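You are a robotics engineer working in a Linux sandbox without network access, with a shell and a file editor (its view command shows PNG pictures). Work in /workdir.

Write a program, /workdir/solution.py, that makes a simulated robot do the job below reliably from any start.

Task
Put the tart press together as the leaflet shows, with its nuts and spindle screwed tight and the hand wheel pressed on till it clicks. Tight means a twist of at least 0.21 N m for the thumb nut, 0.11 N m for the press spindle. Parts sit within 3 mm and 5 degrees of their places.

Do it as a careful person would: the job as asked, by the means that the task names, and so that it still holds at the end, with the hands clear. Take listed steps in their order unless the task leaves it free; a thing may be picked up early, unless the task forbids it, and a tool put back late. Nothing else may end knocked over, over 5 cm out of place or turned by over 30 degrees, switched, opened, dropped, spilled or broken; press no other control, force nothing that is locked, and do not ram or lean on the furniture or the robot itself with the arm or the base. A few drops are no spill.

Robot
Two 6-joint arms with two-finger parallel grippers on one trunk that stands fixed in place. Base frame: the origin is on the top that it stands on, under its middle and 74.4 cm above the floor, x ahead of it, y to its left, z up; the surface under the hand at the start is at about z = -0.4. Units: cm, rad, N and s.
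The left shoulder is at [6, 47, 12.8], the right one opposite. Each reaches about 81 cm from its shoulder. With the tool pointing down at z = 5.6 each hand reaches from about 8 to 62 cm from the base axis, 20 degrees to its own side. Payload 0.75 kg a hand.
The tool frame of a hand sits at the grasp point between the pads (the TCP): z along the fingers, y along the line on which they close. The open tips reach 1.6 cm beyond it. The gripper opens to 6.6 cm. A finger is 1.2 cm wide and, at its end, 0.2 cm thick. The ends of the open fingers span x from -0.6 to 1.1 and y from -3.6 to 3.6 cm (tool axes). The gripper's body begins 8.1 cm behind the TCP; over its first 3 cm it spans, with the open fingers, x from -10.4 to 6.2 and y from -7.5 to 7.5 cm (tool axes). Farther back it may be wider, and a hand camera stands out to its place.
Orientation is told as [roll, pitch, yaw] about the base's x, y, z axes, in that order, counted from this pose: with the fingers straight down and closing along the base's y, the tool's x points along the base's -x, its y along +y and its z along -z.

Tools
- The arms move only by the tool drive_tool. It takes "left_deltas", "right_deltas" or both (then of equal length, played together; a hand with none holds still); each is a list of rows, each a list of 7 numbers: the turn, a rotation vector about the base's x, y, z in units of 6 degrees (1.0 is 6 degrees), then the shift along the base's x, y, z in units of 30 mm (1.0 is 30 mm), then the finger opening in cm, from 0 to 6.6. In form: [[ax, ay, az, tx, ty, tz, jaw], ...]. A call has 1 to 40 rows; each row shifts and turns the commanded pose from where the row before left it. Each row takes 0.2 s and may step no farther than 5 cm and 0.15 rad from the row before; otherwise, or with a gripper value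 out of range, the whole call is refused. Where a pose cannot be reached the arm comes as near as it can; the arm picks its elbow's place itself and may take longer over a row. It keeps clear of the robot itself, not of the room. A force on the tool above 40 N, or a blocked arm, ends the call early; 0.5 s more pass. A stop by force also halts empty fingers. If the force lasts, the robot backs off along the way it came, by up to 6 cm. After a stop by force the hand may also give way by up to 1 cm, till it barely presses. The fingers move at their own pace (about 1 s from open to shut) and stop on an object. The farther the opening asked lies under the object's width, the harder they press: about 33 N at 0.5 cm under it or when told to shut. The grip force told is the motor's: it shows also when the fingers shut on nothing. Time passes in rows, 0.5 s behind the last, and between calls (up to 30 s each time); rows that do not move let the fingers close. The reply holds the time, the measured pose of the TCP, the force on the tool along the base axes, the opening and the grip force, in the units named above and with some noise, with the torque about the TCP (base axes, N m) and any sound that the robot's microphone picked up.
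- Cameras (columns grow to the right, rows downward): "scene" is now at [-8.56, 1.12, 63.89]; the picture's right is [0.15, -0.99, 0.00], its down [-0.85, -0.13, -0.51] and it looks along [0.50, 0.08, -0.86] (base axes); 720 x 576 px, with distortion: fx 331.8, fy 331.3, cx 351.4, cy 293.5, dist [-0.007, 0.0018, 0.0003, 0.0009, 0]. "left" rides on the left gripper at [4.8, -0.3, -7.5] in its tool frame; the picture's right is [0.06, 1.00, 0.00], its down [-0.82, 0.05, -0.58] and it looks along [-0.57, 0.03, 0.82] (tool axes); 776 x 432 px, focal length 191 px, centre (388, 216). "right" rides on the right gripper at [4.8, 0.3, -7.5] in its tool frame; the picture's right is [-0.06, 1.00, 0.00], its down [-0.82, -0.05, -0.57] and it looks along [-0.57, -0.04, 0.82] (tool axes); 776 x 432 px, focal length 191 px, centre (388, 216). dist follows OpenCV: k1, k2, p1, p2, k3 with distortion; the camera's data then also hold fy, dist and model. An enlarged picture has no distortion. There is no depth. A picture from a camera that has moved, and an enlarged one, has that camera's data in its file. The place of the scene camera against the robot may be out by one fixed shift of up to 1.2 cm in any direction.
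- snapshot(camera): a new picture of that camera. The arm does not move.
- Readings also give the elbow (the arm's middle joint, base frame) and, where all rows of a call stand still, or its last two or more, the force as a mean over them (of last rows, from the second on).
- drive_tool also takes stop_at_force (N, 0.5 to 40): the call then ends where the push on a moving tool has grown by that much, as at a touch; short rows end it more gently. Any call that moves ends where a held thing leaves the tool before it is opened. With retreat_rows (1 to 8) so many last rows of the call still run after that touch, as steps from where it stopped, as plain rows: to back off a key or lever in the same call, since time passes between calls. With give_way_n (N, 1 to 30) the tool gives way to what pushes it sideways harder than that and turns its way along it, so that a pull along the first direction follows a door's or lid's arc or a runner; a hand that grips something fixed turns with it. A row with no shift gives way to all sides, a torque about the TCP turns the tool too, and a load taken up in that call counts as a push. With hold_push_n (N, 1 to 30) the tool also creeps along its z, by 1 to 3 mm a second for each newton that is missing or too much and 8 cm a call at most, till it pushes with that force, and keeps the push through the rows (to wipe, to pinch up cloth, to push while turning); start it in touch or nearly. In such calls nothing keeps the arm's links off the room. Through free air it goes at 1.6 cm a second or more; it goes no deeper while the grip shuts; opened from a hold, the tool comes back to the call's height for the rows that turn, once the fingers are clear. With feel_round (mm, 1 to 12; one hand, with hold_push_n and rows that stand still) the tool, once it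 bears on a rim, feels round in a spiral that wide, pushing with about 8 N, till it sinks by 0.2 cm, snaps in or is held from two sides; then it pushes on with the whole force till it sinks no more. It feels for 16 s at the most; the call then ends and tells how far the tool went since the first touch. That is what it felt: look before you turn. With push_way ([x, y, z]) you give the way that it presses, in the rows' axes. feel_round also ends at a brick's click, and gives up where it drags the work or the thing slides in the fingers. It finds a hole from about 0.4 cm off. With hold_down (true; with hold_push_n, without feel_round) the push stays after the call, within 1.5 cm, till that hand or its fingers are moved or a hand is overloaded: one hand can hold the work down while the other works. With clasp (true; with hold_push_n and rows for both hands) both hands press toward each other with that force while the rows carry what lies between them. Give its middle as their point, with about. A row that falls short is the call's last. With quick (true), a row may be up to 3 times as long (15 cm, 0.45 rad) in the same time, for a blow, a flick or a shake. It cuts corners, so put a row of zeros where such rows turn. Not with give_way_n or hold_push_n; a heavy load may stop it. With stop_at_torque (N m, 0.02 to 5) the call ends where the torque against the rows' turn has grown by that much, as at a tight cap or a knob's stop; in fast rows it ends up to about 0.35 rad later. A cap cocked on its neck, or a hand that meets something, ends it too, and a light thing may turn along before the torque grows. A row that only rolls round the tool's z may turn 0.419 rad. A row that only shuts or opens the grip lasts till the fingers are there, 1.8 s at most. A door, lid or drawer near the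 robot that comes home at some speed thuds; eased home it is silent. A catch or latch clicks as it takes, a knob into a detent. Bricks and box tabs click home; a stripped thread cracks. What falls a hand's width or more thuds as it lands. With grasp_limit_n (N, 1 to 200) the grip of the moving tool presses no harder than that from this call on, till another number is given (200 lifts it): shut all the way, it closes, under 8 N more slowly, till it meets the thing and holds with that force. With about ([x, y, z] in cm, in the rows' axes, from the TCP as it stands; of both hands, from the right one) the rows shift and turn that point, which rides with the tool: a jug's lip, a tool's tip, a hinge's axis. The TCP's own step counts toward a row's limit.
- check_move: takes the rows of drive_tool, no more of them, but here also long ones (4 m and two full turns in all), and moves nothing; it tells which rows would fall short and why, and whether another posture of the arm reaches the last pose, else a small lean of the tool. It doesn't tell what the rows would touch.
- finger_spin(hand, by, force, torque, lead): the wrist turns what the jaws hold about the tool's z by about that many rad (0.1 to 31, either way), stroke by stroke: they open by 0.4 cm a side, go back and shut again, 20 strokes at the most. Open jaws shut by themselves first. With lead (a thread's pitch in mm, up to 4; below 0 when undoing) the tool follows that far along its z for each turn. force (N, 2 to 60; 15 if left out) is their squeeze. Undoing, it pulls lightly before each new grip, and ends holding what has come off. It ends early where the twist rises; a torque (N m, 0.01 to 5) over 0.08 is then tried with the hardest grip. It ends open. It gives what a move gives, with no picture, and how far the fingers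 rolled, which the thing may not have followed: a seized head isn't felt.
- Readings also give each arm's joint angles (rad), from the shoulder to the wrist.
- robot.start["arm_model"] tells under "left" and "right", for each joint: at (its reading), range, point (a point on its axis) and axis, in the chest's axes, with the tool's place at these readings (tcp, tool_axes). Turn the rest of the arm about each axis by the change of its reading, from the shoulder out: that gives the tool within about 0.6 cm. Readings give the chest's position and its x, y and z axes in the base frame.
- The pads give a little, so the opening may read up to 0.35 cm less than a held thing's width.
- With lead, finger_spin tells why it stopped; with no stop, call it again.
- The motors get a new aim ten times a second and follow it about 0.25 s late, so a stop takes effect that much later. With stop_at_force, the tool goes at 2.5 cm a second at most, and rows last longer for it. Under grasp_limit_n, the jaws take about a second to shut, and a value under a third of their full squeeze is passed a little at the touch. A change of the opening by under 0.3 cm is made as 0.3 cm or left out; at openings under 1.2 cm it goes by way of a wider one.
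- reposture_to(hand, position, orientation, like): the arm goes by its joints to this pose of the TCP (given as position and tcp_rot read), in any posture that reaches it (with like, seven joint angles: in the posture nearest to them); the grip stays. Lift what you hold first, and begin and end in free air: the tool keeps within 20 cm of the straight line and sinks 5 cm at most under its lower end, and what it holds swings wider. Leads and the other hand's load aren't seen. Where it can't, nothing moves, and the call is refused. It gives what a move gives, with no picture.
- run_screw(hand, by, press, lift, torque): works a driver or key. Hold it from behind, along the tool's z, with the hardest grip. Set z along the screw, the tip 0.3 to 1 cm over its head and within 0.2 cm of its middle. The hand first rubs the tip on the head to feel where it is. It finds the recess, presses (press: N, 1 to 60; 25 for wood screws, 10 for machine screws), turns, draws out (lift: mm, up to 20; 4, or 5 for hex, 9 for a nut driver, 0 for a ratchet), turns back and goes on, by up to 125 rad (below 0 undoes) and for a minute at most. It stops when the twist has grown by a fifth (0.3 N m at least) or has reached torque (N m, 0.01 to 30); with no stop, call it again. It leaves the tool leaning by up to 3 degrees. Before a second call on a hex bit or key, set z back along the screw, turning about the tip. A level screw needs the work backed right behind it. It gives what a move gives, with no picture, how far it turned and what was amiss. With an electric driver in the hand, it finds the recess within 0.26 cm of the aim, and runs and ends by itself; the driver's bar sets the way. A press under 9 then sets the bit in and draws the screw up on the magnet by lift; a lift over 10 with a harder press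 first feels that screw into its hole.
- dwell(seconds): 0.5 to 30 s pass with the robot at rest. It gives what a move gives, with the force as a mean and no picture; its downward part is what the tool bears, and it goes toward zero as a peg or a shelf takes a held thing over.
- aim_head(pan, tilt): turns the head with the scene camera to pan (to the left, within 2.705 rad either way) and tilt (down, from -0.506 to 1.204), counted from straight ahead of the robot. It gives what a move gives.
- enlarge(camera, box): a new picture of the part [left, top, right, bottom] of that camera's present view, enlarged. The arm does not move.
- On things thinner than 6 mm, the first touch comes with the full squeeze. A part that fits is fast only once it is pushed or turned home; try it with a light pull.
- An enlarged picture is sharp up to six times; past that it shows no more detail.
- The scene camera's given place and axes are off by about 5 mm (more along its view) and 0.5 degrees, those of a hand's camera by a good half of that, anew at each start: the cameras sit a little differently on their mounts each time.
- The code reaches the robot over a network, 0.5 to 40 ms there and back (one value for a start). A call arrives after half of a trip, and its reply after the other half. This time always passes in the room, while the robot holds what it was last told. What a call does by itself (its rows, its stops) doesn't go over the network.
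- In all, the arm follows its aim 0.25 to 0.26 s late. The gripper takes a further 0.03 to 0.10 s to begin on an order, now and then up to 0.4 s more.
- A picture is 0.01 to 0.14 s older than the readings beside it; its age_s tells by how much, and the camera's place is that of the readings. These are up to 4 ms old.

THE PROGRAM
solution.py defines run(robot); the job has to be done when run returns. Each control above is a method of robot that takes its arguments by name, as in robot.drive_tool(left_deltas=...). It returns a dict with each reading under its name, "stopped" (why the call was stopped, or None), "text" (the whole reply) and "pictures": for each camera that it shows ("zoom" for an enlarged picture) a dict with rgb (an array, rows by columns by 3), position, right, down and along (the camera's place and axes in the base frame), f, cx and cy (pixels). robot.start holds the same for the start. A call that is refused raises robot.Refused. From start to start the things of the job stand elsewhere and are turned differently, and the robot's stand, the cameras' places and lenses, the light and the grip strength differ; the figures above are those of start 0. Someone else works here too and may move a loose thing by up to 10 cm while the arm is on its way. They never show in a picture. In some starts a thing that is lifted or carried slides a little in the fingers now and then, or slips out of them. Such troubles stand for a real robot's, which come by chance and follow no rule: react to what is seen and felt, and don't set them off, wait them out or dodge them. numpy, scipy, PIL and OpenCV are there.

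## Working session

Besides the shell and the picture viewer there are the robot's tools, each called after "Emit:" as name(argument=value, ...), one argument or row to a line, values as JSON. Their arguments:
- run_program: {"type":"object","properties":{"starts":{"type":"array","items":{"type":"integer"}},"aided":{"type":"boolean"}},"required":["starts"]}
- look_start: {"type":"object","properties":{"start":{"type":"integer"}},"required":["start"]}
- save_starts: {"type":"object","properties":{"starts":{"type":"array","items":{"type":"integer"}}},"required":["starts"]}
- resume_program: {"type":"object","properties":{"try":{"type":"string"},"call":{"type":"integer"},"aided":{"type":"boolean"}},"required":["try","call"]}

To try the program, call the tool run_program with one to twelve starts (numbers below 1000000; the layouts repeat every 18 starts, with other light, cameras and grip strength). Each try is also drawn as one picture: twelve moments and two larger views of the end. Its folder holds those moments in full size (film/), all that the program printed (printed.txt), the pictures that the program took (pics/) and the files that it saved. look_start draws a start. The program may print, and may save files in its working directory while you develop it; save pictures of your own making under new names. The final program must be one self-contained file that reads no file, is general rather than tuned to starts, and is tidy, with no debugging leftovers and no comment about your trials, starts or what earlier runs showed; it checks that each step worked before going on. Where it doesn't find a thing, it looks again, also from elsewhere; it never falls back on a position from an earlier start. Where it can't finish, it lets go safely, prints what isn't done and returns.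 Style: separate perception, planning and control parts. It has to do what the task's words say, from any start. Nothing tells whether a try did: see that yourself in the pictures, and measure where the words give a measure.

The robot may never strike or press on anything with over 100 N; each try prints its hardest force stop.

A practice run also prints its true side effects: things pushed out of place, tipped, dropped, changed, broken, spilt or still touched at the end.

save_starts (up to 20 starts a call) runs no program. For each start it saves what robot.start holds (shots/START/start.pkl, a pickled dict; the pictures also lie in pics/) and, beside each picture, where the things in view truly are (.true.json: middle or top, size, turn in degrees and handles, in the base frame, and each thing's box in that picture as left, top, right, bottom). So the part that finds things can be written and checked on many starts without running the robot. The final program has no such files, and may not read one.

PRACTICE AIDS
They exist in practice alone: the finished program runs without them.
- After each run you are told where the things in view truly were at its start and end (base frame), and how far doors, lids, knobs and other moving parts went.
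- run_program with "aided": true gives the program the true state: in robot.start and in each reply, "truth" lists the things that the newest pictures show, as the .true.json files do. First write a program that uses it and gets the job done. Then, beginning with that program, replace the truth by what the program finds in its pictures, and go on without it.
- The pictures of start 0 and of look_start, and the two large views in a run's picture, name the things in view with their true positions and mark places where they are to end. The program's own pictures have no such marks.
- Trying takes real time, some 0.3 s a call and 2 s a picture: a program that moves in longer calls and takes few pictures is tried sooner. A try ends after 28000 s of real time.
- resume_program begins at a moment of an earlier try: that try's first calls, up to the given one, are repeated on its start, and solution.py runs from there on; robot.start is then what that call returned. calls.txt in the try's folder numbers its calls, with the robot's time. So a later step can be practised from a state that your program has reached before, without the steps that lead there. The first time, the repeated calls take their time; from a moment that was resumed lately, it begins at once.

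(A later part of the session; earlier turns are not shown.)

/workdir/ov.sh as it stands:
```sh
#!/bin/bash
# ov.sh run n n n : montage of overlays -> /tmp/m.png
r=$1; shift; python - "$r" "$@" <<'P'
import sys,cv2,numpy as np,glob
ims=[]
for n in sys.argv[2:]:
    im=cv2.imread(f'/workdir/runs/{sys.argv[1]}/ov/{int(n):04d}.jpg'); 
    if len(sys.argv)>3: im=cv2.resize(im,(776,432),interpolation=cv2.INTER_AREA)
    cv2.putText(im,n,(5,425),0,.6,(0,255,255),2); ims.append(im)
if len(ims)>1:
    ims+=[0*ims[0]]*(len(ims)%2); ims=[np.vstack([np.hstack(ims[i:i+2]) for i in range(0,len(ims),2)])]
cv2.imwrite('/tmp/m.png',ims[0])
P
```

View /tmp/m.png

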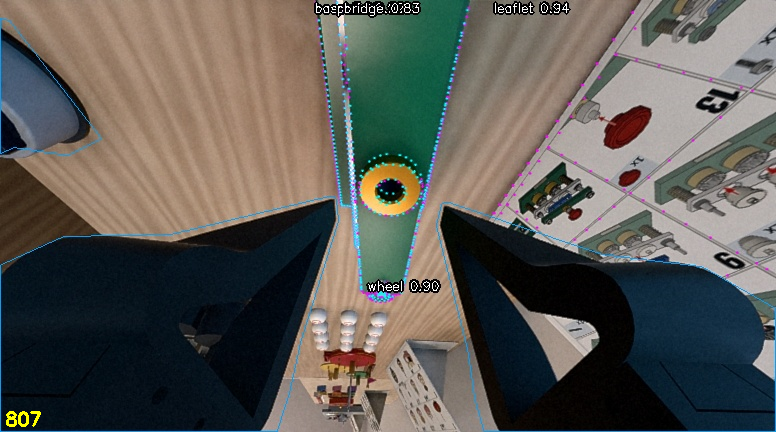

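```bash
cd /workdir && cat src/c_parts.py && sed -n 1,309p src/f_world.py
```

```text
# ======================================================================
# The kit
# ======================================================================

PILLARS, SEATS = (-9.7, 9.7), (-3.7, 3.7)
SHOULDER_TOP, STUD_TOP = 14.05, 16.7


def drilled(length, width, height, holes, chamfer=0.08):
    slab = Slab(length, width, height, 0.64, 0.02, [(x, radius + chamfer + 0.02) for x, radius in holes])
    return [slab] + [bore(x, radius, 0, height, chamfer) for x, radius in holes]


SHAPES = {
    "base": Shape(
        Slab(25, 11, 2.12, 0.3, 0.14, [(x, 1.05) for x in SEATS]),
        *[Lathe([(2.76, 2.12), (2.76, 2.8), (1.09, 2.8), (1.0, 2.7), (1.0, 2.2), (0, 2.2)], x) for x in SEATS],
        *[Lathe([(0.8, 2.12), (0.8, SHOULDER_TOP - 0.1), (0.7, SHOULDER_TOP), (0, SHOULDER_TOP)], x) for x in PILLARS],
        *[Lathe([(0.39, SHOULDER_TOP), (0.39, STUD_TOP - 0.1), (0.29, STUD_TOP), (0, STUD_TOP)], x, 0.015)
          for x in PILLARS]),
    "peg": Shape(Lathe([(0, 0), (0.8, 0), (0.94, 0.14), (0.94, 1.64), (0.8, 1.78), (0, 1.78)]), reversible=True),
    "die": Shape(Lathe([(1.0, 0), (2.72, 0), (2.8, 0.08), (2.8, 2.57), (2.76, 2.61), (2.44, 2.61), (1.7, 1.22),
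                        (1.14, 1.22), (1.0, 1.08), (1.0, 0)])),
    "tin": Shape(Lathe([(0, 0), (1.6, 0), (2.66, 2.07), (1.55, 0.08), (0, 0.08)], rough=0.06)),
    "spring": Shape(Lathe([(0.95, 0), (1.25, 0), (1.4, 0.15), (1.4, 6.75), (1.25, 6.9), (1.1, 6.9), (0.95, 6.75),
                           (0.95, 0)], rough=0.05, creases=False), reversible=True),
    "plate": Shape(*drilled(23.22, 5.62, 1.2, [(x, 1.22) for x in PILLARS] + [(x, 2.22) for x in SEATS]),
                   reversible=True),
    "bush": Shape(Lathe([(0.85, 0), (0.95, 0), (1.04, 0.1), (1.04, 1.2), (1.45, 1.2), (1.45, 2.2), (0.95, 2.2),
                         (0.85, 2.1), (0.85, 0)])),
    "punch": Shape(Lathe([(0, 0), (1.39, 0), (2.15, 1.7), (2.15, 3.52), (2.6, 3.52), (2.6, 4.52), (0.6, 4.52),
                          (0.6, 5.4), (0.5, 5.5), (0, 5.5)])),
    "bar": Shape(*drilled(11.01, 2.81, 1.2, [(x, 0.67) for x in SEATS]), reversible=True),
    "bridge": Shape(*drilled(23.21, 3.61, 1.6, [(x, 0.45) for x in PILLARS]),
                    Lathe([(1.5, 1.6), (1.5, 2.34), (1.44, 2.4), (0.74, 2.4), (0.64, 2.3), (0.64, 1.6)])),
    "nut": Shape(Lathe([(0, 0), (0.9, 0), (0.9, 0.35), (1.46, 0.35), (1.46, 1.57), (0, 1.57)], rough=0.05),
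                 Lathe([(0.46, 1.58), (0.38, 1.575)])),
    "spindle": Shape(Lathe([(0, 0), (0.46, 0), (0.56, 0.1), (0.56, 4.4)], rough=0.04),
                     Lathe([(0, 4.4), (1.39, 4.4), (1.39, 5.8), (0, 5.8)], rough=0.02),
                     Lathe([(0.5, 5.8), (0.5, 6.9), (0.4, 7.0), (0, 7.0)])),
    "wheel": Shape(Lathe([(0, 0), (1.37, 0), (1.37, 1.5)]),
                   Lathe([(0, 1.5), (2.76, 1.5), (2.76, 2.4), (2.46, 2.7), (1.95, 2.7), (1.75, 2.33), (0, 2.33)],
                         rough=0.05)),
    "block": Shape(*drilled(6.02, 6.02, 2.9, [(0, 0.7)])),
    "leaflet": Shape(Board(41.75, 30.2, np.pi / 6, np.linspace(0.92, 27.3, 4), np.linspace(-20.18, 20.18, 6)),
                     Board(41.75, 18, np.pi / 2)),
}

COUNTS = {"leaflet": 1, "base": 1, "peg": 2, "die": 2, "tin": 2, "spring": 2, "plate": 1, "bush": 2, "punch": 2,
          "bar": 1, "bridge": 1, "nut": 2, "spindle": 1, "wheel": 1, "block": 1}
COLOURS = {"leaflet": "printed", "base": "green", "peg": "blue", "die": "yellow", "tin": "metal", "spring": "yellow",
           "plate": "pale", "bush": "dark", "punch": "pale", "bar": "blue", "bridge": "green", "nut": "dark",
           "spindle": "metal", "wheel": "red", "block": "brown"}

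# Where a part is gripped: its width there, the height of that place, how far the fingertips go past it, the squeeze,
# and how much wider the fingers open as they come and go.
Grip = collections.namedtuple("Grip", "width height depth force slack", defaults=(1.3,))
HARDEST = 200
GRIPS = {"peg": Grip(1.88, 1.3, 0.4, HARDEST), "die": Grip(5.6, 1.6, 0.8, HARDEST), "tin": Grip(5.32, 2.0, 0.65, 6),
         "spring": Grip(2.8, 6.2, 0.7, 15), "plate": Grip(5.62, 0.7, 0.45, HARDEST), "bush": Grip(2.9, 1.8, 0.35, HARDEST),
         "punch": Grip(5.2, 4.12, 0.35, 25), "bar": Grip(2.81, 0.7, 0.45, 25), "bridge": Grip(3.61, 0.85, 0.55, HARDEST),
         "nut": Grip(2.92, 1.0, 0.6, 20), "spindle": Grip(2.78, 5.1, 0.7, HARDEST), "wheel": Grip(5.52, 2.0, 0.7, HARDEST)}
SHANK_GRIP = Grip(1.12, 2.0, 0.45, HARDEST)


# ======================================================================
# The robot's build
# ======================================================================

# Sections of a finger in tool axes: z, least and most x, and its inner and outer y beyond half the opening.
FINGER_SECTIONS = np.array([(1.62, -0.23, 0.8, 0.0, 0.2), (-3.4, -2.0, 1.9, 0.4, 2.4),
                            (-4.6, -2.6, 2.6, 0.4, 2.7), (-7.3, -2.7, 2.5, 0.4, 2.95)])
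# How far beyond its last section a fingertip touches.
TIP_PADDING = 0.18
# A finger's outline as the hand's camera sees it, and the stretches of it that serve as landmarks.
FINGER_OUTLINE = np.array([(1.91, 2.6, -4.0), (0.762, 0.169, 1.684), (0.8, -0.019, 1.603),
                           (-0.226, -0.008, 1.638), (-2.216, 0.544, -4.0)])
FINGER_STRETCHES = ((0, 0.45, 0.97, 18), (2, 0.15, 0.85, 7), (3, 0.03, 0.6, 18))
# Boxes of the gripper's body in tool axes: rail, back plate, camera, camera housing and its bracket, motors.
BODY_BOXES = (((-2.0, -7.6, -10), (2.3, 7.6, -7.2)), ((-3.3, -5.0, -10), (2.9, 5.0, -9.3)),
              ((2.3, -1.4, -9.2), (6.3, 1.4, -6.9)), ((-11.4, -2.2, -13.7), (-6.5, 2.2, -9.3)),
              ((-6.5, -2.0, -13.5), (-4.0, 2.0, -11.0)), ((-4.1, -2.2, -17), (3.0, 2.2, -9.3)))
# Boxes of the trunk and of the mast that leans back from it to the head.
TRUNK_BOXES = ([((-4.6, -4.6, 0), (4.6, 4.6, 4)), ((-3.2, -3.2, 4), (3.2, 3.2, 13))]
               + [((-0.5 - 0.29 * z, -2, z), (5.2 - 0.29 * z, 2, z + 6)) for z in range(13, 55, 6)])
# The robot keeps its hands out of these balls round the foot of each arm.
FOOT_ZONE = np.array([(-1.6, -5.5, 6.3), (5.1, -3.7, 5.7), (5.2, 0, 5.7), (5.1, 3.7, 5.7), (-1.6, 5.5, 6.3)])
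ZONE_RADIUS = 5.95


def box_corners(low, high):
    return np.array(list(itertools.product(*zip(low, high))), float)


def beam_corners(a, b, half):
    length = np.linalg.norm(b - a)
    return carried(pose(a, turn_between(UP, unit(b - a))), box_corners((-half,) * 3, (half, half, length + half)))


def finger_pieces(opening):
    """The corners of the convex pieces of both fingers."""
    return [np.array([(x, side * (opening / 2 + y), s[0]) for s in pair for x in s[1:3] for y in s[3:]])
            for side in (-1, 1) for pair in zip(FINGER_SECTIONS, FINGER_SECTIONS[1:])]


def tip_height(tool, opening):
    return carried(tool, np.concatenate(finger_pieces(opening)))[:, 2].min() - TIP_PADDING


def finger_edges(opening):
    rows = []
    for i, first, last, count in FINGER_STRETCHES:
        a, b = FINGER_OUTLINE[i:i + 2] + (0, opening / 2, 0)
        for share, mirror in itertools.product(np.linspace(first, last, count), ((1, 1, 1), (1, -1, 1))):
            rows.append(np.r_[(a + share * (b - a)) * mirror, unit(b - a) * mirror, 0, 0, 0, 1, 0])
    return np.array(rows)


# ======================================================================
# Perception: where things, hands and cameras truly are
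# ======================================================================

MAP_LOW, MAP_SIZE = np.array([-40.0, -90.0]), (135, 200)
WALL = 100.0
MAP_CELLS = np.stack([*np.mgrid[:MAP_SIZE[0], :MAP_SIZE[1]], np.zeros(MAP_SIZE)], -1) + np.r_[MAP_LOW, 0]


class Linked:
    """A pose, and how its twist depends on the world's unknowns."""

    def __init__(self, frame, slopes):
        self.pose, self.slopes = frame, slopes

    def then(self, step):
        return Linked(self.pose @ step, adjoint(inverse(step)) @ self.slopes)

    def seen_from(self, other):
        step = inverse(other.pose) @ self.pose
        return Linked(step, self.slopes - adjoint(inverse(step)) @ other.slopes)


class Thing:
    """A part of the kit.  Its holder is the table (None), a hand's name or the base; its place is where it is fitted."""

    def __init__(self, kind, slot):
        self.kind, self.shape, self.slot = kind, SHAPES[kind], slot
        self.holder, self.local, self.known, self.place = None, np.eye(4), False, None
        self.grip, self.score, self.stopovers, self.suspect = GRIPS.get(kind), 0.0, 0, False


class World:
    """One Kalman filter over the poses of all things and the errors of arms and cameras.

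    Its axes are those of the base frame, but the table's top is at z = 0.  Beside it there is a map of how high
    foreign things stand and where the table is bare, a list of the postures in which something went wrong, and one
    of the finds that a close look has refuted.
    """

    WOBBLE = np.array([0.05, 0.05, 0.05, 0.002, 0.002, 0.002])
    SEEN = 0.45

    def __init__(self, start):
        self.arms = {hand: Arm(start, hand) for hand in HANDS}
        self.angles = {hand: self.arms[hand].read(start) for hand in HANDS}
        self.openings = {hand: start[hand + "_grip_width"] for hand in HANDS}
        self.mounts = {hand: inverse(read_tool(start, hand)) @ Picture(hand, start["pictures"][hand]).stated
                       for hand in HANDS}
        spreads = {"stand": (0, 0, 0.8, 0, 0, 0), "head": (0.7, 0.7, 0.7, 0, 0, 0),
                   ("mount", "scene"): (0.4, 0.4, 0.7, 0.008, 0.008, 0.008)}
        for hand in HANDS:
            spreads["foot", hand] = (0.3, 0.3, 0.3, 0.005, 0.005, 0)
            spreads["offsets", hand] = np.radians([1.0, 1.2, 1.2, 3.0, 2.0, 2.5])
            spreads["sag", hand] = np.radians([0.1, 0.6, 0.6, 0.5, 0.5, 0.1])
            spreads["wobble", hand] = self.WOBBLE
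            spreads["mount", hand] = (0.18, 0.18, 0.28, 0.005, 0.005, 0.005)
        kinds = [kind for kind, count in COUNTS.items() for _ in range(count)]
        slots = [slice(6 * i, 6 * i + 6) for i in range(len(spreads) + len(kinds))]
        self.slots = dict(zip(spreads, slots))
        self.things = [Thing(kind, slot) for kind, slot in zip(kinds, slots[len(spreads):])]
        self.base, self.block = self.of_kind("base")[0], self.of_kind("block")[0]
        self.covariance = np.diag(np.r_[np.concatenate(list(spreads.values())), np.zeros(6 * len(kinds))] ** 2)
        self.mean = np.zeros(len(self.covariance))
        self.heights, self.bare, self.clutter = np.zeros(MAP_SIZE), np.zeros(MAP_SIZE, bool), np.zeros(MAP_SIZE, bool)
        self.mishaps, self.refuted = [], []

    def of_kind(self, kind):
        return [thing for thing in self.things if thing.kind == kind]

    def known(self):
        return [thing for thing in self.things if thing.known]

    # ---- poses

    def _table(self):
        return Linked(np.eye(4), np.zeros((6, len(self.mean))))

    def _erring(self, linked, slot):
        result = linked.then(nudged(np.eye(4), self.mean[slot]))
        result.slopes[:, slot] += np.eye(6)
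        return result

    def _stand(self):
        return self._erring(self._table().then(pose(0.5 * UP)), self.slots["stand"])

    def _foot(self, hand):
        shoulder = self.arms[hand].shoulder
        return self._erring(self._stand().then(pose(shoulder)), self.slots["foot", hand]).then(pose(-shoulder))

    def _loads(self, hand, angles):
        """For each joint, what its error grows with."""
        return np.r_[angles[0], self.arms[hand].levers(angles)[1:5], angles[5]]

    def _joint_errors(self, hand, angles):
        return self.mean[self.slots["offsets", hand]] + self.mean[self.slots["sag", hand]] * self._loads(hand, angles)

    def _tool(self, hand, angles):
        true = angles + self._joint_errors(hand, angles)
        frame = self.arms[hand].forward(true)
        result = self._foot(hand).then(frame)
        slopes = (frame[:3, :3].T @ self.arms[hand].jacobian(true).reshape(2, 3, 6)).reshape(6, 6)
        result.slopes[:, self.slots["offsets", hand]] += slopes
        result.slopes[:, self.slots["sag", hand]] += slopes * self._loads(hand, angles)
        return self._erring(result, self.slots["wobble", hand])

    def _camera(self, picture):
        if picture.camera == "scene":
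            stated = self._erring(self._stand(), self.slots["head"]).then(picture.stated)
        else:
            stated = self._tool(picture.camera, self.angles[picture.camera]).then(self.mounts[picture.camera])
        return self._erring(stated, self.slots["mount", picture.camera])

    def _link(self, body):
        if body is None:
            return self._table()
        if body in HANDS:
            return self._tool(body, self.angles[body])
        return self._erring(self._link(body.holder).then(body.local), body.slot)

    def pose(self, body):
        """The pose of a thing, or of a hand's tool."""
        return self._link(body).pose

    def camera(self, picture):
        return self._camera(picture).pose

    def foot(self, hand):
        return self._foot(hand).pose

    def kinematics(self, hand):
        """The arm with its errors as they are now known."""
        return TrueArm(self.arms[hand], self.foot(hand), functools.partial(self._joint_errors, hand),
                       nudged(np.eye(4), self.mean[self.slots["wobble", hand]]))

    def doubt(self, body, other=None):
        """The standard deviations of one body's twist as seen from another."""
        slopes = self._link(body).seen_from(self._link(other)).slopes
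        return np.sqrt(np.maximum(np.diag(slopes @ self.covariance @ slopes.T), 0))

    # ---- events

    def arm_moved(self, hand, angles, opening):
        kept = np.exp(-np.abs(angles - self.angles[hand]).sum())
        slot = self.slots["wobble", hand]
        self.mean[slot] *= kept
        self.covariance[slot] *= kept
        self.covariance[:, slot] *= kept
        self.covariance[slot, slot] += np.diag(self.WOBBLE ** 2 * (1 - kept ** 2))
        self.angles[hand], self.openings[hand] = angles, opening

    def chart(self, heights, bare):
        """Takes up a new map.  Clutter is the table's far rim, and what stands in the map while no part is missing."""
        self.heights, self.bare = heights, bare
        self.clutter = ((heights > 0 if self.known() == self.things else self.clutter)
                        | morphed(heights == WALL, cv2.MORPH_DILATE, 4))

    def put(self, thing, holder, frame, spread):
        """Starts afresh on a thing that is believed to be at the given pose."""
        thing.local, thing.holder, thing.known = inverse(self.pose(holder)) @ frame, holder, True
        self.mean[thing.slot] = self.covariance[thing.slot] = self.covariance[:, thing.slot] = 0
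        self.loosen(thing, spread)

    def forget(self, thing):
        thing.holder, thing.known, thing.place, thing.score = None, False, None, 0.0

    def loosen(self, thing, spread):
        """Allows that a thing has shifted and turned by so much, in its holder's axes; if held, about the grip."""
        pivot = pose(UP * thing.grip.height) if thing.holder in HANDS else np.eye(4)
        ways = adjoint(pivot) @ np.kron(np.eye(2), thing.local[:3, :3].T) * spread
        self.covariance[thing.slot, thing.slot] += ways @ ways.T

    # ---- pictures

    def robot_pieces(self, hand):
        """The corners of convex pieces that enclose an arm."""
        tool = self.pose(hand)
        shoulder, _, elbow, wrist = self.kinematics(hand).joints(self.angles[hand])[:4]
        return ([carried(tool, box_corners(*box)) for box in BODY_BOXES]
                + [beam_corners(shoulder, elbow, 3.0), beam_corners(elbow, wrist, 3.5),
                   box_corners((-6.5, -6.5, -10), (6.5, 6.5, 3)) + shoulder])

    def cover_robot(self, picture):
        back = inverse(self.camera(picture))
        for box in TRUNK_BOXES:
            picture.cover(carried(back, box_corners(*box)), 0)
        for hand in HANDS:
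            pieces = [carried(self.pose(hand), piece) for piece in finger_pieces(self.openings[hand])]
            for piece in pieces + (self.robot_pieces(hand) if hand != picture.camera else []):
                picture.cover(carried(back, piece), 0.012 if hand == picture.camera else 0.006)
        return picture

    def shown_edges(self, picture, shape, frame, but=None, most=300):
        """The edges of a shape at some pose that the picture can show, and their share of all that face it."""
        camera = self.camera(picture)
        seen = inverse(camera) @ frame
        eye, middle = inverse(seen)[:3, 3], carried(seen, shape.middle)
        leeway = picture.size / 2 + 2 * shape.bound * picture.focal / max(middle[2] - shape.bound, 0.1)
        if middle[2] < -shape.bound or (np.abs(picture.pixels(middle) - picture.size / 2) > leeway).any():
            return np.zeros((0, 11)), 0.0
        edges = shape.edges(eye, float(np.clip(5 * np.linalg.norm(middle) / picture.focal, 0.02 * shape.bound + 0.06, 1)))
        lifted = edges[:, :3] + 0.05 * edges[:, 6:9]
        facing = ~shape.hides(lifted, eye)
        edges, lifted = edges[facing], carried(frame, lifted[facing])
        points = carried(seen, edges[:, :3])
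        shown = picture.cells(picture.pixels(points))[2] & (points[:, 2] > 2.5)
        for other in self.known():
            if other is not but and shown.any():
                back = inverse(self.pose(other))
                shown[shown] = ~other.shape.hides(carried(back, lifted[shown]), carried(back, camera[:3, 3]))
        share = edges[shown, 9].sum() / max(edges[:, 9].sum(), 1)
        edges = edges[shown]
        return edges[np.linspace(0, len(edges) - 1, min(most, len(edges))).astype(int)], share

    def fit_fingers(self, picture):
        """Finds how a hand's camera sits from the fingers in its picture, which must not be covered yet."""
        hand = picture.camera
        return self._fit(picture, {hand: finger_edges(self.openings[hand])}, True)[hand]

    def fit(self, picture, things, search=True, most=10):
        """Corrects the estimate by a picture.  Tells for each thing in view what share of its edges was met."""
        shown = {thing: self.shown_edges(picture, thing.shape, self.pose(thing), thing)[0] for thing in things}
        ranked = sorted(shown, key=lambda thing: -shown[thing][:, 9].sum())[:most]
        shown = {thing: shown[thing] for thing in ranked if shown[thing][:, 9].sum() >= 8}
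        return self._fit(picture, shown, search) if shown else {}

    def fit_press(self, picture, things):
        """The same for the base and the things on it.  If they fit badly, it tries whether the base has been shifted."""
        before = self.mean, self.covariance, [thing.local for thing in self.things]
        for shift, clearly in ((0.0, 0.62), (0.6, 0.75), (0.0, 0.0)):
            self.mean, self.covariance = before[0].copy(), before[1].copy()
            for thing, local in zip(self.things, before[2]):
                thing.local = local
            self.loosen(self.base, np.multiply(shift, (1, 1, 0, 0, 0, 0.07)))
            seen = self.fit(picture, things)
            if seen.get(self.base, 1) >= clearly:
                return seen

    def _play(self, picture, body, edges):
        """The covariance of what a body's shape may be off by: a twist and a swelling.  Its size says little of depth."""
        size = 10 if body in HANDS else body.shape.bound
        ray = np.zeros(7)
        if body not in HANDS:
            eye = carried(inverse(self.pose(body)), self.camera(picture)[:3, 3])
            ray[:3] = (eye - body.shape.middle) * (0.03 + edges[:, 10].max()) / size
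        return np.diag(np.square([0.012] * 3 + [0.012 / size] * 3 + [0.6])) + np.outer(ray, ray)

    def _fit(self, picture, shown, search):
        prior, bodies = self.mean.copy(), list(shown)
        parts = [slice(7 * i, 7 * i + 7) for i in range(len(bodies))]
        play = block_diag(*[self._play(picture, body, shown[body]) for body in bodies])
        own, met = np.zeros(len(play)), np.ones(len(bodies))
        rounds = [None] * search + [(4.0, 2.8, 2.0), (1.6, 1.1, 0.7, 0.4, 0.2), (0.3, 0.0, 0.0)]
        for doubts in rounds:
            camera = self._camera(picture)
            links = [self._link(body).seen_from(camera) for body in bodies]
            slopes = np.concatenate([np.pad(link.slopes, ((0, 1), (0, 0))) for link in links])
            gain = self.covariance @ slopes.T
            spread = slopes @ gain + play
            outlines = [Outline(picture, nudged(link.pose, own[part][:6]), shown[body])
                        for body, link, part in zip(bodies, links, parts)]
            now = slopes @ (self.mean - prior) + own
            drawn = now * (np.arange(len(now)) % 7 < 6)
            if doubts is None:
                pull = coarse_match(picture, outlines, spread)
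            else:
                trusted = met >= self.SEEN * (doubts is rounds[-1])
                for outline in outlines:
                    outline.probe(picture, 2 * doubts[0] + 2)
                for doubt in doubts:
                    stiffness, force = np.zeros_like(spread), np.zeros(len(now))
                    for i in np.flatnonzero(trusted):
                        part = parts[i]
                        stiffness[part, part], force[part], met[i] = outlines[i].pull((now - drawn)[part], doubt)
                    softness = np.linalg.inv(np.eye(len(now)) + stiffness @ spread)
                    pull = softness @ (force + stiffness @ now)
                    now = spread @ pull
            self.mean, own = prior + gain @ pull, play @ pull
        self.covariance -= gain @ softness @ stiffness @ gain.T
        self.covariance = (self.covariance + self.covariance.T) / 2
        for thing in self.things:
            thing.local = nudged(thing.local, self.mean[thing.slot])
            self.mean[thing.slot] = 0
        return dict(zip(bodies, met))


def coarse_match(picture, outlines, spread):
    """Tries the three ways in which the outlines may be farthest off.  Gives the best as a pull on the spread."""
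    values, vectors = np.linalg.eigh(spread)
    root = vectors * np.sqrt(values)
    flow = np.concatenate([outline.flow @ root[7 * i:7 * i + 6] for i, outline in enumerate(outlines)])
    _, sizes, ways = np.linalg.svd(flow.reshape(-1, len(root)) / np.sqrt(len(flow)), full_matrices=False)
    if sizes[0] < 2.0:
        return np.zeros(len(root))
    step = max(2.0, np.cbrt(np.prod(6.4 * sizes[:3]) / 12000), sizes[0] / 10)
    counts = np.floor(3.2 * sizes[:3] / step)
    grid = np.array(list(itertools.product(*[np.arange(-n, n + 1) * step / size for n, size in zip(counts, sizes)])))
    grid = grid[np.linalg.norm(grid, axis=1) < 3.7]
    some = slice(None, None, 1 + len(flow) // 300)
    pixels, normals, weights = (np.concatenate([getattr(outline, name) for outline in outlines])[some]
                                for name in ("pixels", "normals", "weights"))
    moves = (flow[some] @ ways[:3].T).astype(np.float32)
    row, column, shown = picture.cells(pixels.astype(np.float32) + np.einsum("nij,gj->gni", moves, grid.astype(np.float32)))
    layers = picture.edge_layers(int(np.clip(max(0.8 * step, np.linalg.norm(sizes[3:])), 2, 7)))
    scores = np.where(shown, layers[layer_of(normals), row, column], 40) @ weights / weights.sum() / 255
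    best = grid[np.argmax(scores - 0.006 * (grid ** 2).sum(1))]
    return vectors @ (best @ ways[:3] / np.sqrt(values))
```

```bash
cd /workdir && awk -F'|' '$1>=918' runs/039_start42/log.txt | cut -c1-190 | head -120; cat dev/rr.py
```

```text
918|1256 STEP nut -9.7
918|1256 take nut left cost 2.5 [250.0 193.7 20.4 -21.7 -9.7 24.5] [-0.7 0.3 2.1 -0.5 1.0 2.2]
920|1260   look tool [0.6 0.4 0.6 0.1 -0.1 0.1] base 0.77 [0.0 -0.1 0.0] nut 0.92 [-0.3 -0.4 0.0 0.0 0.0 0.0]
925|1266   desc 5 to 0.00 got 0.04 [0.1 0.1 0.0 -0.1 -0.1] [3.0 -1.9 5.8]
927|1268   took 2.89 18.3
929|1270   look tool [0.1 0.1 0.0 -0.0 0.0 -0.0] base 0.00 [0.0 -0.0 -0.0] nut 0.88 [-0.8 -0.2 0.3 -1.5 2.3 0.0]
931|1276   look tool [0.3 0.4 0.1 0.1 0.0 0.0] base 0.92 [-0.3 -0.2 0.0] nut 0.91 [-0.4 -0.2 0.0 -0.6 0.6 0.0]
936|1281   desc 5 to 1.95 got 1.34 [-0.3 -0.1 -0.0 -0.2 -0.0] [5.6 -9.1 6.6]
937|1281   look tool [0.2 0.2 0.1 0.0 0.0 -0.0] base 0.87 [0.1 -0.1 0.0] nut 0.91 [-0.3 -0.1 -0.2 -0.2 0.5 0.0]
938|1282   desc 1 to 1.05 got 0.70 [-0.1 0.5 0.3 -0.0 0.1] [11.2 -15.3 7.7]
940|1284   desc 2 to 0.15 got 0.69 [-0.1 0.6 0.7 0.3 0.1] [11.9 -15.4 14.6]
944|1288   look tool [0.1 0.3 -0.1 0.1 0.0 -0.1] base 0.88 [0.3 -0.0 0.0] nut 0.90 [-0.1 -0.3 0.5 -0.5 1.1 -0.0]
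944|1288 put nut on base [-97.1 -0.3 164.5 1.0 0.6 4.8]
947|1301   look tool [-0.3 -0.2 0.4 0.0 0.1 0.0] base 0.86 [-0.2 0.2 0.0] nut 0.90 [-0.6 0.0 -0.4 0.0 -0.6 -0.0]
952|1306   desc 5 to 0.00 got 0.05 [0.1 0.4 0.0 -0.3 0.3] [16.1 21.5 6.6]
956|1310   look tool [1.0 -0.0 0.4 -0.0 0.0 -0.1] base 0.88 [0.1 0.0 0.1] nut 0.90 [0.2 -0.0 -0.2 0.4 -0.4 -0.0]
965|1324   look tool [0.9 0.0 0.5 0.0 0.0 -0.1] base 0.88 [0.1 -0.1 0.0] nut 0.88 [0.2 -0.1 -0.8 0.1 -0.1 0.0]
968|1329 SETBACK the nut was missed by the fingers
971|1333 STEP recovered
973|1340   look tool [-0.1 -0.2 0.2 -0.0 0.1 0.0] base 0.85 [-0.3 0.0 -0.1] nut 0.91 [0.3 0.1 -0.0 -0.1 -0.1 -0.0]
980|1348   desc 7 to 0.00 got -0.04 [-0.3 -0.7 0.1 0.1 0.1] [15.3 20.0 6.0]
984|1352   look tool [0.9 -0.1 0.6 0.0 0.0 -0.1] base 0.85 [0.1 0.0 0.1] nut 0.88 [0.2 -0.1 -0.3 0.1 -0.2 0.0]
987|1355   steady 3
989|1359 SETBACK the nut was missed by the fingers
992|1364 STEP recovered
994|1370   look tool [-0.2 -0.5 0.2 -0.0 0.0 -0.0] base 0.85 [-0.1 0.0 -0.1] nut 0.91 [0.1 -0.0 -0.0 -0.0 -0.0 -0.0]
1002|1379   desc 8 to 0.00 got -0.31 [0.1 0.6 0.4 0.1 0.0] [15.5 21.7 5.6]
1007|1384   steady 4
1009|1386   look tool [0.7 -0.0 0.6 0.0 0.1 -0.1] base 0.87 [0.1 -0.1 0.1] nut 0.89 [-0.0 0.1 -0.1 0.2 -0.1 0.0]
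1012|1391 SETBACK the nut was missed by the fingers
1015|1396 STEP recovered
1017|1401   look tool [-0.0 -0.3 -0.0 0.0 0.0 0.0] base 0.86 [-0.1 0.1 -0.1] nut 0.90 [0.2 -0.1 -0.0 -0.1 -0.1 -0.0]
1023|1408   desc 6 to 0.00 got 0.06 [-0.1 0.2 0.1 0.1 0.1] [16.5 20.6 6.1]
1027|1411   look tool [0.7 0.1 0.2 -0.0 0.0 -0.1] base 0.88 [0.1 -0.0 0.1] nut 0.90 [-0.1 0.1 0.4 0.1 -0.0 0.0]
1030|1417 SETBACK the nut was missed by the fingers
1033|1421 STEP recovered
1035|1428   look tool [0.0 -0.5 0.1 -0.0 0.0 -0.0] base 0.84 [-0.1 -0.0 -0.1] nut 0.90 [-0.1 0.0 -0.1 -0.0 -0.0 -0.0]
1041|1434   desc 6 to 0.00 got 0.01 [-0.8 0.7 0.1 -0.1 0.2] [17.6 22.2 6.5]
1045|1438   look tool [0.6 0.1 0.3 0.0 -0.0 -0.0] base 0.88 [0.2 -0.1 0.0] nut 0.90 [0.0 -0.0 -0.4 0.0 -0.1 0.0]
1048|1441   steady 3
1050|1445 SETBACK the nut was missed by the fingers
1053|1449 STEP recovered
1055|1456   look tool [0.1 -0.2 0.1 0.0 0.0 0.0] base 0.86 [-0.1 -0.1 -0.1] nut 0.90 [0.0 -0.2 -0.0 -0.0 -0.0 -0.0]
1062|1463   desc 7 to 0.00 got -0.15 [0.0 -0.1 -0.1 0.1 -0.2] [15.1 20.5 6.3]
1066|1467   look tool [0.6 0.0 0.4 -0.0 0.0 -0.1] base 0.88 [0.0 -0.1 0.0] nut 0.89 [0.1 0.1 0.7 0.1 -0.0 0.0]
1071|1475 ! drive_tool {} stopped in row 7 (right hand): the held thing left the tool; the commanded pose is now the measured one {} 
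1071|1475 SETBACK the right arm was stopped in row 7 (right hand): the held thing left the tool; the commanded pose is now the measured one
1073|1478 STEP recovered
1075|1480   look tool [-0.1 -0.3 0.2 0.0 0.0 -0.0] base 0.86 [-0.0 -0.0 -0.1] nut 0.90 [-0.4 0.5 -0.2 -0.0 -0.0 -0.0]
1079|1484   desc 4 to 0.00 got -0.03 [0.2 -0.8 0.1 -0.3 -0.3] [18.2 22.9 7.3]
1083|1488   look tool [0.4 -0.0 0.4 0.0 0.0 -0.0] base 0.89 [0.1 -0.1 0.1] nut 0.89 [0.3 -0.3 -0.7 0.1 -0.0 0.0]
1087|1492   steady 4
1097|1504   steady 5
1099|1508   look tool [0.7 -0.3 0.2 -0.1 0.0 -0.1] base 0.87 [0.1 0.1 0.1] nut 0.89 [0.2 -0.1 0.0 0.0 -0.0 0.0]
1104|1513   steady 5
1113|1524   steady 4
1115|1528   look tool [0.6 -0.6 -0.1 -0.1 -0.0 0.0] base 0.88 [-0.0 0.1 0.0] nut 0.90 [0.1 -0.1 -0.7 0.0 -0.0 0.0]
1117|1530   steady 2
1120|1535 ! drive_tool {} stopped in row 9 (right hand): the held thing left the tool; the commanded pose is now the measured one {} 
1120|1535 SETBACK the right arm was stopped in row 9 (right hand): the held thing left the tool; the commanded pose is now the measured one
1122|1538 STEP recovered
1124|1541   look tool [0.4 0.0 0.3 0.1 -0.1 0.0] base 0.85 [6.0 -10.7 4.7] nut 0.89 [-0.7 1.6 -0.5 0.0 0.0 0.0]
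1130|1549   desc 5 to 0.00 got -0.22 [-0.9 -0.8 0.4 -0.4 -0.1] [6.7 7.6 5.8]
1134|1553   look tool [0.3 -0.1 -0.0 -0.1 0.1 -0.1] base 0.88 [0.1 -0.4 0.1] nut 0.89 [0.8 -1.1 -1.0 0.0 0.0 0.0]
1137|1556   steady 3
1139|1560 SETBACK the nut was missed by the fingers
1140|1562 STEP recovered
1140|1562 SETBACK no hand can turn the nut
1140|1562 STEP recovered
1140|1562 SETBACK no hand can turn the nut
1140|1562 STEP recovered
1140|1562 SETBACK no hand can turn the nut
1140|1562 STEP recovered
1140|1562 SETBACK no hand can turn the nut
1140|1562 STEP recovered
1140|1562 SETBACK no hand can turn the nut
1140|1562 STEP recovered
1140|1562 SETBACK no hand can turn the nut
1140|1562 STEP recovered
1140|1562 STEP
1141|1571 END real 2125 cpu 175 MB 374
import sys,pickle,numpy as np
np.set_printoptions(suppress=True,precision=2,linewidth=200)
def recs(d):
    f=open(f'/workdir/runs/{d}/rec.pkl','rb')
    while 1:
        try: yield pickle.load(f)
        except EOFError: return
if __name__=='__main__':
  for r in recs(sys.argv[1]):
    if int(sys.argv[2])<=r['n']<=int(sys.argv[3]):
        h=r['hand']; q=r['r']
        print(r['n'],f"{q['time_s']:.1f}",h[0],r['by'][:9],r['tool'][:3,3],'q',r['q'],'F',np.round(q[h+'_ft_force']).astype(int),'T',q[h+'_wrist_torque'][2],'w',q[h+'_grip_width'],q[h+'_grip_force'],q.get('stopped') or '',q.get('heard') or '')
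```

```bash
cd /workdir/dev && python rr.py 039_start42 946 992 | cut -c1-170; python rr.py 039_start42 1064 1072 | cut -c1-170;  python rr.py 039_start42 1084 1124 | cut -c1-170; cd ..; ./ov.sh 039_start42 947 956 965 984
```

```text
946 1300.7 r send [40.18 -1.62 20.79] q [0.91 0.71 0.59 0.02 1.64 0.04] F [-10 -13  -4] T 0.02 w 4.25 0.1  
948 1302.6 r send [40.17 -1.78 19.69] q [0.91 0.69 0.67 0.03 1.59 0.03] F [17 22  8] T -0.04 w 4.25 0.1  
949 1303.5 r nudge [40.13 -1.85 19.48] q [0.91 0.68 0.69 0.03 1.58 0.03] F [11 15  3] T -0.03 w 4.25 0.0  
950 1304.5 r nudge [40.16 -1.8  19.37] q [0.91 0.68 0.7  0.03 1.57 0.03] F [15 22  7] T -0.05 w 4.25 0.0  
951 1305.4 r nudge [40.14 -1.82 18.94] q [0.91 0.67 0.72 0.03 1.56 0.03] F [16 22  7] T -0.04 w 4.25 0.1  
952 1306.3 r nudge [40.15 -1.82 18.87] q [0.91 0.67 0.72 0.03 1.55 0.03] F [16 22  7] T -0.01 w 4.25 0.0  
953 1307.4 r send [40.15 -1.82 18.87] q [0.91 0.67 0.72 0.03 1.55 0.03] F [18 22  7] T -0.02 w 4.25 0.0  
954 1308.3 r send [40.13 -1.84 19.12] q [0.91 0.67 0.72 0.03 1.56 0.03] F [-6 -8 -6] T 0.05 w 4.25 0.1  
955 1310.2 r send [40.13 -1.82 18.71] q [ 0.91  0.67  0.73  0.03  1.55 -2.59] F [ 1  0 -2] T -0.02 w 4.25 0.0  
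957 1311.4 r send [40.15 -1.86 18.7 ] q [ 0.91  0.67  0.73  0.03  1.55 -2.6 ] F [6 7 0] T 0.0 w 4.25 0.0  
958 1312.2 r send [40.14 -1.89 18.56] q [ 0.91  0.67  0.73  0.03  1.55 -2.6 ] F [13 17  7] T 0.03 w 4.25 0.1  
959 1313.9 r send [40.01 -1.81 18.72] q [ 0.91  0.67  0.73  0.02  1.56 -2.6 ] F [-3 -5 -1] T 0.01 w 2.96 6.9  
960 1314.8 r nudge [40.03 -1.81 18.72] q [ 0.91  0.67  0.73  0.02  1.56 -2.6 ] F [11 14  6] T 0.01 w 2.96 6.2  
961 1318.2 r send [40.06 -1.7  18.82] q [0.91 0.67 0.73 0.03 1.55 2.58] F [11 15  9] T 0.0 w 2.92 6.0  
962 1319.4 r send [40.02 -1.77 18.68] q [0.91 0.67 0.73 0.03 1.55 2.59] F [6 8 3] T 0.02 w 4.21 0.1  
963 1320.2 r send [40.01 -1.76 19.11] q [0.91 0.67 0.72 0.03 1.56 2.6 ] F [ -8 -10  -6] T -0.01 w 4.21 0.1  
964 1323.6 r send [39.99 -1.81 18.88] q [ 0.91  0.67  0.72  0.03  1.56 -2.59] F [12 15  6] T 0.03 w 4.21 0.1  
966 1324.8 r send [40.05 -1.81 19.18] q [ 0.91  0.67  0.71  0.03  1.57 -2.6 ] F [-6 -7 -8] T -0.01 w 4.21 0.1  
967 1325.5 r send [40.03 -1.79 19.87] q [ 0.91  0.67  0.69  0.03  1.58 -2.6 ] F [ -8 -10  -8] T 0.03 w 4.21 0.1  
968 1328.8 r send [39.95 -1.77 20.13] q [ 0.91  0.67  0.68  0.03  1.59 -2.6 ] F [ 8 10  4] T 0.05 w 0.0 25.5  
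969 1329.6 r send [39.87 -1.79 20.23] q [ 0.91  0.67  0.68  0.03  1.6  -2.6 ] F [ 0 -2 -4] T 0.02 w 0.0 25.7  
970 1330.7 r send [39.82 -1.76 20.23] q [ 0.91  0.67  0.68  0.03  1.6  -2.6 ] F [ 0  0 -4] T 0.01 w 1.29 0.0  
971 1333.0 r send [39.87 -1.72 23.03] q [ 0.91  0.74  0.46  0.02  1.74 -2.6 ] F [-14 -18 -10] T 0.01 w 1.29 0.0  
972 1339.7 r send [40.37 -1.43 21.06] q [0.91 0.73 0.55 0.02 1.66 0.03] F [-6 -8 -1] T 0.01 w 4.21 0.0  
974 1342.1 r send [40.14 -1.79 19.97] q [0.91 0.69 0.65 0.02 1.61 0.03] F [17 22  7] T -0.07 w 4.21 0.1  
975 1343.0 r nudge [40.16 -1.8  19.74] q [0.91 0.69 0.67 0.02 1.6  0.03] F [18 23  8] T -0.05 w 4.21 0.0  
976 1343.9 r nudge [40.15 -1.83 19.5 ] q [0.91 0.68 0.68 0.02 1.59 0.03] F [17 22  7] T -0.02 w 4.21 0.0  
977 1344.9 r nudge [40.2  -1.73 19.52] q [0.91 0.68 0.68 0.02 1.58 0.03] F [15 21  7] T 0.03 w 4.21 0.0  
978 1345.8 r nudge [40.21 -1.73 18.91] q [0.91 0.68 0.7  0.02 1.57 0.03] F [18 22  7] T -0.03 w 4.21 0.1  
979 1346.8 r nudge [40.12 -1.75 18.82] q [0.91 0.68 0.72 0.02 1.56 0.03] F [6 7 0] T -0.01 w 4.21 0.1  
980 1347.7 r nudge [40.19 -1.64 18.68] q [0.91 0.68 0.72 0.02 1.55 0.03] F [15 20  6] T -0.03 w 4.21 0.2  
981 1348.7 r send [40.19 -1.64 18.68] q [0.91 0.68 0.72 0.02 1.55 0.03] F [16 21  6] T -0.01 w 4.21 0.0  
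982 1349.5 r send [40.14 -1.73 19.03] q [0.91 0.68 0.71 0.02 1.56 0.03] F [ -7 -10  -8] T 0.01 w 4.21 0.1  
983 1351.8 r send [40.13 -1.73 18.23] q [ 0.91  0.68  0.74  0.02  1.54 -2.6 ] F [-1 -1 -5] T -0.02 w 4.21 0.1  
985 1353.2 r nudge [40.22 -1.68 18.41] q [ 0.91  0.68  0.73  0.02  1.55 -2.6 ] F [-3 -4 -6] T -0.02 w 4.21 0.1  
986 1354.1 r nudge [40.19 -1.66 18.73] q [ 0.91  0.68  0.72  0.02  1.55 -2.6 ] F [ 0 -1 -5] T 0.01 w 4.21 0.0  
987 1354.9 r send [40.1  -1.77 19.12] q [ 0.91  0.67  0.71  0.02  1.57 -2.6 ] F [-3 -5 -7] T 0.03 w 4.21 0.1  
988 1355.7 r send [40.08 -1.8  19.47] q [ 0.91  0.68  0.69  0.02  1.58 -2.6 ] F [-3 -4 -7] T 0.01 w 4.21 0.1  
989 1359.2 r send [40.07 -1.78 19.63] q [ 0.91  0.68  0.69  0.02  1.58 -2.6 ] F [ 5  7 -1] T -0.01 w 0.0 0.0  
990 1360.0 r send [40.01 -1.89 20.19] q [ 0.91  0.68  0.67  0.02  1.6  -2.6 ] F [-5 -5 -7] T -0.01 w 0.0 0.0  
991 1361.1 r send [40.02 -1.89 20.21] q [ 0.91  0.68  0.67  0.02  1.6  -2.6 ] F [-3 -6 -6] T 0.03 w 1.33 0.0  
992 1363.7 r send [39.87 -2.05 23.17] q [ 0.91  0.71  0.5   0.02  1.73 -2.6 ] F [-13 -16  -9] T -0.04 w 1.33 0.1  
1064 1464.9 r send [40.15 -1.69 18.93] q [0.91 0.67 0.73 0.02 1.54 0.03] F [ -9 -12  -7] T -0.02 w 4.25 0.1  
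1065 1466.9 r send [40.18 -1.69 18.56] q [ 0.91  0.67  0.74  0.02  1.54 -2.6 ] F [10 14  6] T -0.03 w 4.25 0.1  
1067 1468.1 r send [40.19 -1.71 18.8 ] q [ 0.91  0.67  0.73  0.02  1.54 -2.6 ] F [-5 -7 -6] T -0.06 w 4.25 0.2  
1068 1468.8 r send [40.17 -1.73 19.1 ] q [ 0.91  0.67  0.72  0.02  1.55 -2.6 ] F [-7 -7 -7] T -0.01 w 4.25 0.1  
1069 1470.7 r send [40.14 -1.75 19.09] q [ 0.91  0.67  0.72  0.02  1.56 -2.6 ] F [12 16  8] T 0.03 w 2.89 8.2  
1070 1471.7 r nudge [40.14 -1.76 19.08] q [ 0.91  0.66  0.73  0.02  1.54 -2.6 ] F [12 15 11] T 0.03 w 2.89 7.8  
1071 1474.7 r send [40.07 -1.77 19.87] q [ 0.91  0.66  0.71  0.02  1.56 -0.15] F [ 7 10  7] T -0.02 w 0.0 25.9 stopped in row 7 (right hand): the held thing left the tool
1072 1475.9 r send [40.   -1.84 19.84] q [ 0.91  0.66  0.71  0.02  1.57 -0.15] F [4 5 3] T 0.01 w 1.29 0.1  
1084 1489.0 r nudge [40.18 -1.54 18.35] q [ 0.91  0.7   0.69  0.02  1.58 -2.59] F [11 13  7] T -0.05 w 4.21 0.0  
1085 1490.0 r nudge [40.15 -1.61 18.24] q [ 0.91  0.7   0.69  0.02  1.58 -2.6 ] F [-5 -6 -6] T -0.07 w 4.21 0.0  
1086 1490.9 r nudge [40.12 -1.65 18.49] q [ 0.91  0.7   0.68  0.02  1.59 -2.6 ] F [-6 -7 -7] T -0.06 w 4.21 0.2  
1087 1491.7 r send [40.   -1.55 18.46] q [ 0.91  0.7   0.68  0.03  1.59 -2.6 ] F [5 8 4] T -0.01 w 4.21 0.0  
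1088 1492.4 r send [39.99 -1.54 18.46] q [ 0.91  0.7   0.68  0.03  1.59 -2.6 ] F [ 0  0 -1] T 0.02 w 4.21 0.1  
1089 1494.3 r send [40.13 -1.73 18.75] q [ 0.91  0.7   0.67  0.03  1.6  -2.6 ] F [5 5 8] T 0.05 w 2.89 8.0  
1090 1495.3 r nudge [40.18 -1.73 18.63] q [ 0.91  0.69  0.69  0.04  1.58 -2.6 ] F [10 11 14] T 0.06 w 2.92 8.9  
1091 1498.6 r send [40.13 -1.63 18.32] q [0.91 0.69 0.7  0.02 1.57 2.59] F [-11 -17  -6] T 0.09 w 2.96 7.5  
1092 1499.8 r send [39.91 -1.63 18.31] q [0.91 0.69 0.7  0.03 1.58 2.6 ] F [-10 -14  -8] T 0.01 w 4.25 0.1  
1093 1500.8 r nudge [39.94 -1.6  19.01] q [0.91 0.69 0.68 0.03 1.59 2.6 ] F [-15 -18  -7] T -0.04 w 4.25 0.1  
1094 1501.7 r nudge [39.98 -1.61 19.02] q [0.91 0.69 0.68 0.03 1.59 2.6 ] F [-3 -4  2] T -0.02 w 4.25 0.1  
1095 1502.7 r nudge [40.19 -1.6  18.93] q [0.91 0.69 0.68 0.03 1.58 2.6 ] F [1 0 4] T -0.04 w 4.25 0.0  
1096 1503.6 r nudge [40.23 -1.59 18.7 ] q [0.91 0.69 0.69 0.03 1.58 2.6 ] F [1 3 5] T -0.02 w 4.25 0.0  
1097 1504.3 r send [40.25 -1.58 18.58] q [0.91 0.69 0.69 0.03 1.57 2.6 ] F [ 8 10  5] T 0.04 w 4.25 0.0  
1098 1507.8 r send [39.98 -1.43 18.86] q [ 0.91  0.69  0.69  0.04  1.58 -2.59] F [-11 -12  -6] T -0.02 w 4.25 0.1  
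1100 1509.1 r nudge [40.11 -1.45 18.43] q [ 0.91  0.69  0.7   0.04  1.57 -2.6 ] F [ 8 11  7] T 0.0 w 4.25 0.2  
1101 1510.1 r nudge [40.21 -1.53 18.41] q [ 0.91  0.69  0.7   0.04  1.57 -2.6 ] F [ 8 12  6] T -0.02 w 4.25 0.1  
1102 1511.0 r nudge [40.22 -1.53 18.41] q [ 0.91  0.69  0.7   0.04  1.57 -2.6 ] F [4 7 1] T -0.03 w 4.25 0.1  
1103 1512.0 r nudge [40.29 -1.61 18.42] q [ 0.91  0.69  0.7   0.04  1.57 -2.6 ] F [6 9 1] T 0.0 w 4.25 0.0  
1104 1512.7 r send [40.31 -1.59 17.88] q [ 0.91  0.69  0.72  0.04  1.55 -2.6 ] F [ 9 12  5] T 0.04 w 4.25 0.1  
1105 1513.4 r send [40.38 -1.53 17.48] q [ 0.9   0.69  0.73  0.04  1.54 -2.6 ] F [ 7 11  6] T 0.08 w 4.25 0.1  
1106 1515.4 r send [40.36 -1.57 18.13] q [ 0.91  0.69  0.71  0.04  1.56 -2.6 ] F [-10 -10   1] T -0.01 w 2.96 6.1  
1107 1516.3 r nudge [40.43 -1.55 17.9 ] q [ 0.9   0.69  0.72  0.03  1.55 -2.6 ] F [ 7 10 10] T 0.01 w 2.92 5.8  
1108 1519.7 r send [40.19 -1.95 17.41] q [0.91 0.67 0.77 0.03 1.52 2.59] F [-14 -17  -7] T 0.06 w 2.92 5.9  
1109 1520.9 r send [40.37 -1.75 17.84] q [0.91 0.67 0.76 0.03 1.52 2.61] F [-6 -6 -1] T 0.01 w 4.21 0.0  
1110 1521.8 r nudge [40.38 -1.74 18.1 ] q [0.91 0.67 0.75 0.03 1.52 2.61] F [-13 -17  -8] T 0.05 w 4.21 0.0  
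1111 1522.7 r nudge [40.27 -1.72 18.27] q [0.91 0.67 0.75 0.03 1.53 2.61] F [-12 -17  -7] T 0.02 w 4.21 0.1  
1112 1523.7 r nudge [40.33 -1.67 18.66] q [0.91 0.67 0.72 0.03 1.54 2.61] F [-6 -9 -3] T 0.03 w 4.21 0.0  
1113 1524.5 r send [40.57 -1.64 18.06] q [0.91 0.67 0.74 0.02 1.52 2.61] F [ 9 12  6] T 0.02 w 4.21 0.0  
1114 1527.8 r send [40.51 -1.9  18.75] q [ 0.9   0.67  0.74  0.02  1.54 -2.59] F [ -9 -11  -5] T -0.01 w 4.21 0.1  
1116 1529.2 r nudge [40.37 -1.71 18.59] q [ 0.91  0.67  0.74  0.02  1.53 -2.59] F [5 7 6] T 0.01 w 4.21 0.1  
1117 1529.9 r send [40.57 -1.63 18.08] q [ 0.91  0.66  0.76  0.02  1.51 -2.59] F [5 5 6] T 0.01 w 4.21 0.2  
1118 1530.7 r send [40.72 -1.46 17.68] q [ 0.91  0.67  0.78  0.01  1.48 -2.59] F [4 4 6] T 0.06 w 4.21 0.1  
1119 1532.4 r send [40.63 -1.37 17.48] q [ 0.91  0.67  0.78  0.01  1.48 -2.59] F [-12 -16  -4] T -0.03 w 2.85 9.6  
1120 1534.7 r send [41.82 -3.23 17.37] q [ 0.88  0.65  0.81  0.01  1.49 -0.09] F [-10 -12  -7] T 0.0 w 1.64 0.1 stopped in row 9 (right hand): the held thing left the too
1121 1536.4 r send [41.99 -3.33 17.46] q [ 0.87  0.65  0.8   0.01  1.49 -0.1 ] F [6 5 3] T 0.03 w 2.92 0.1  
1122 1538.0 r send [42.32 -3.27 20.45] q [ 0.87  0.67  0.68  0.01  1.58 -0.11] F [-15 -17  -8] T -0.01 w 2.92 0.0  
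1123 1540.6 r send [40.19 -1.92 19.98] q [0.91 0.68 0.67 0.02 1.6  0.03] F [12 15  3] T 0.02 w 4.21 0.0  
```

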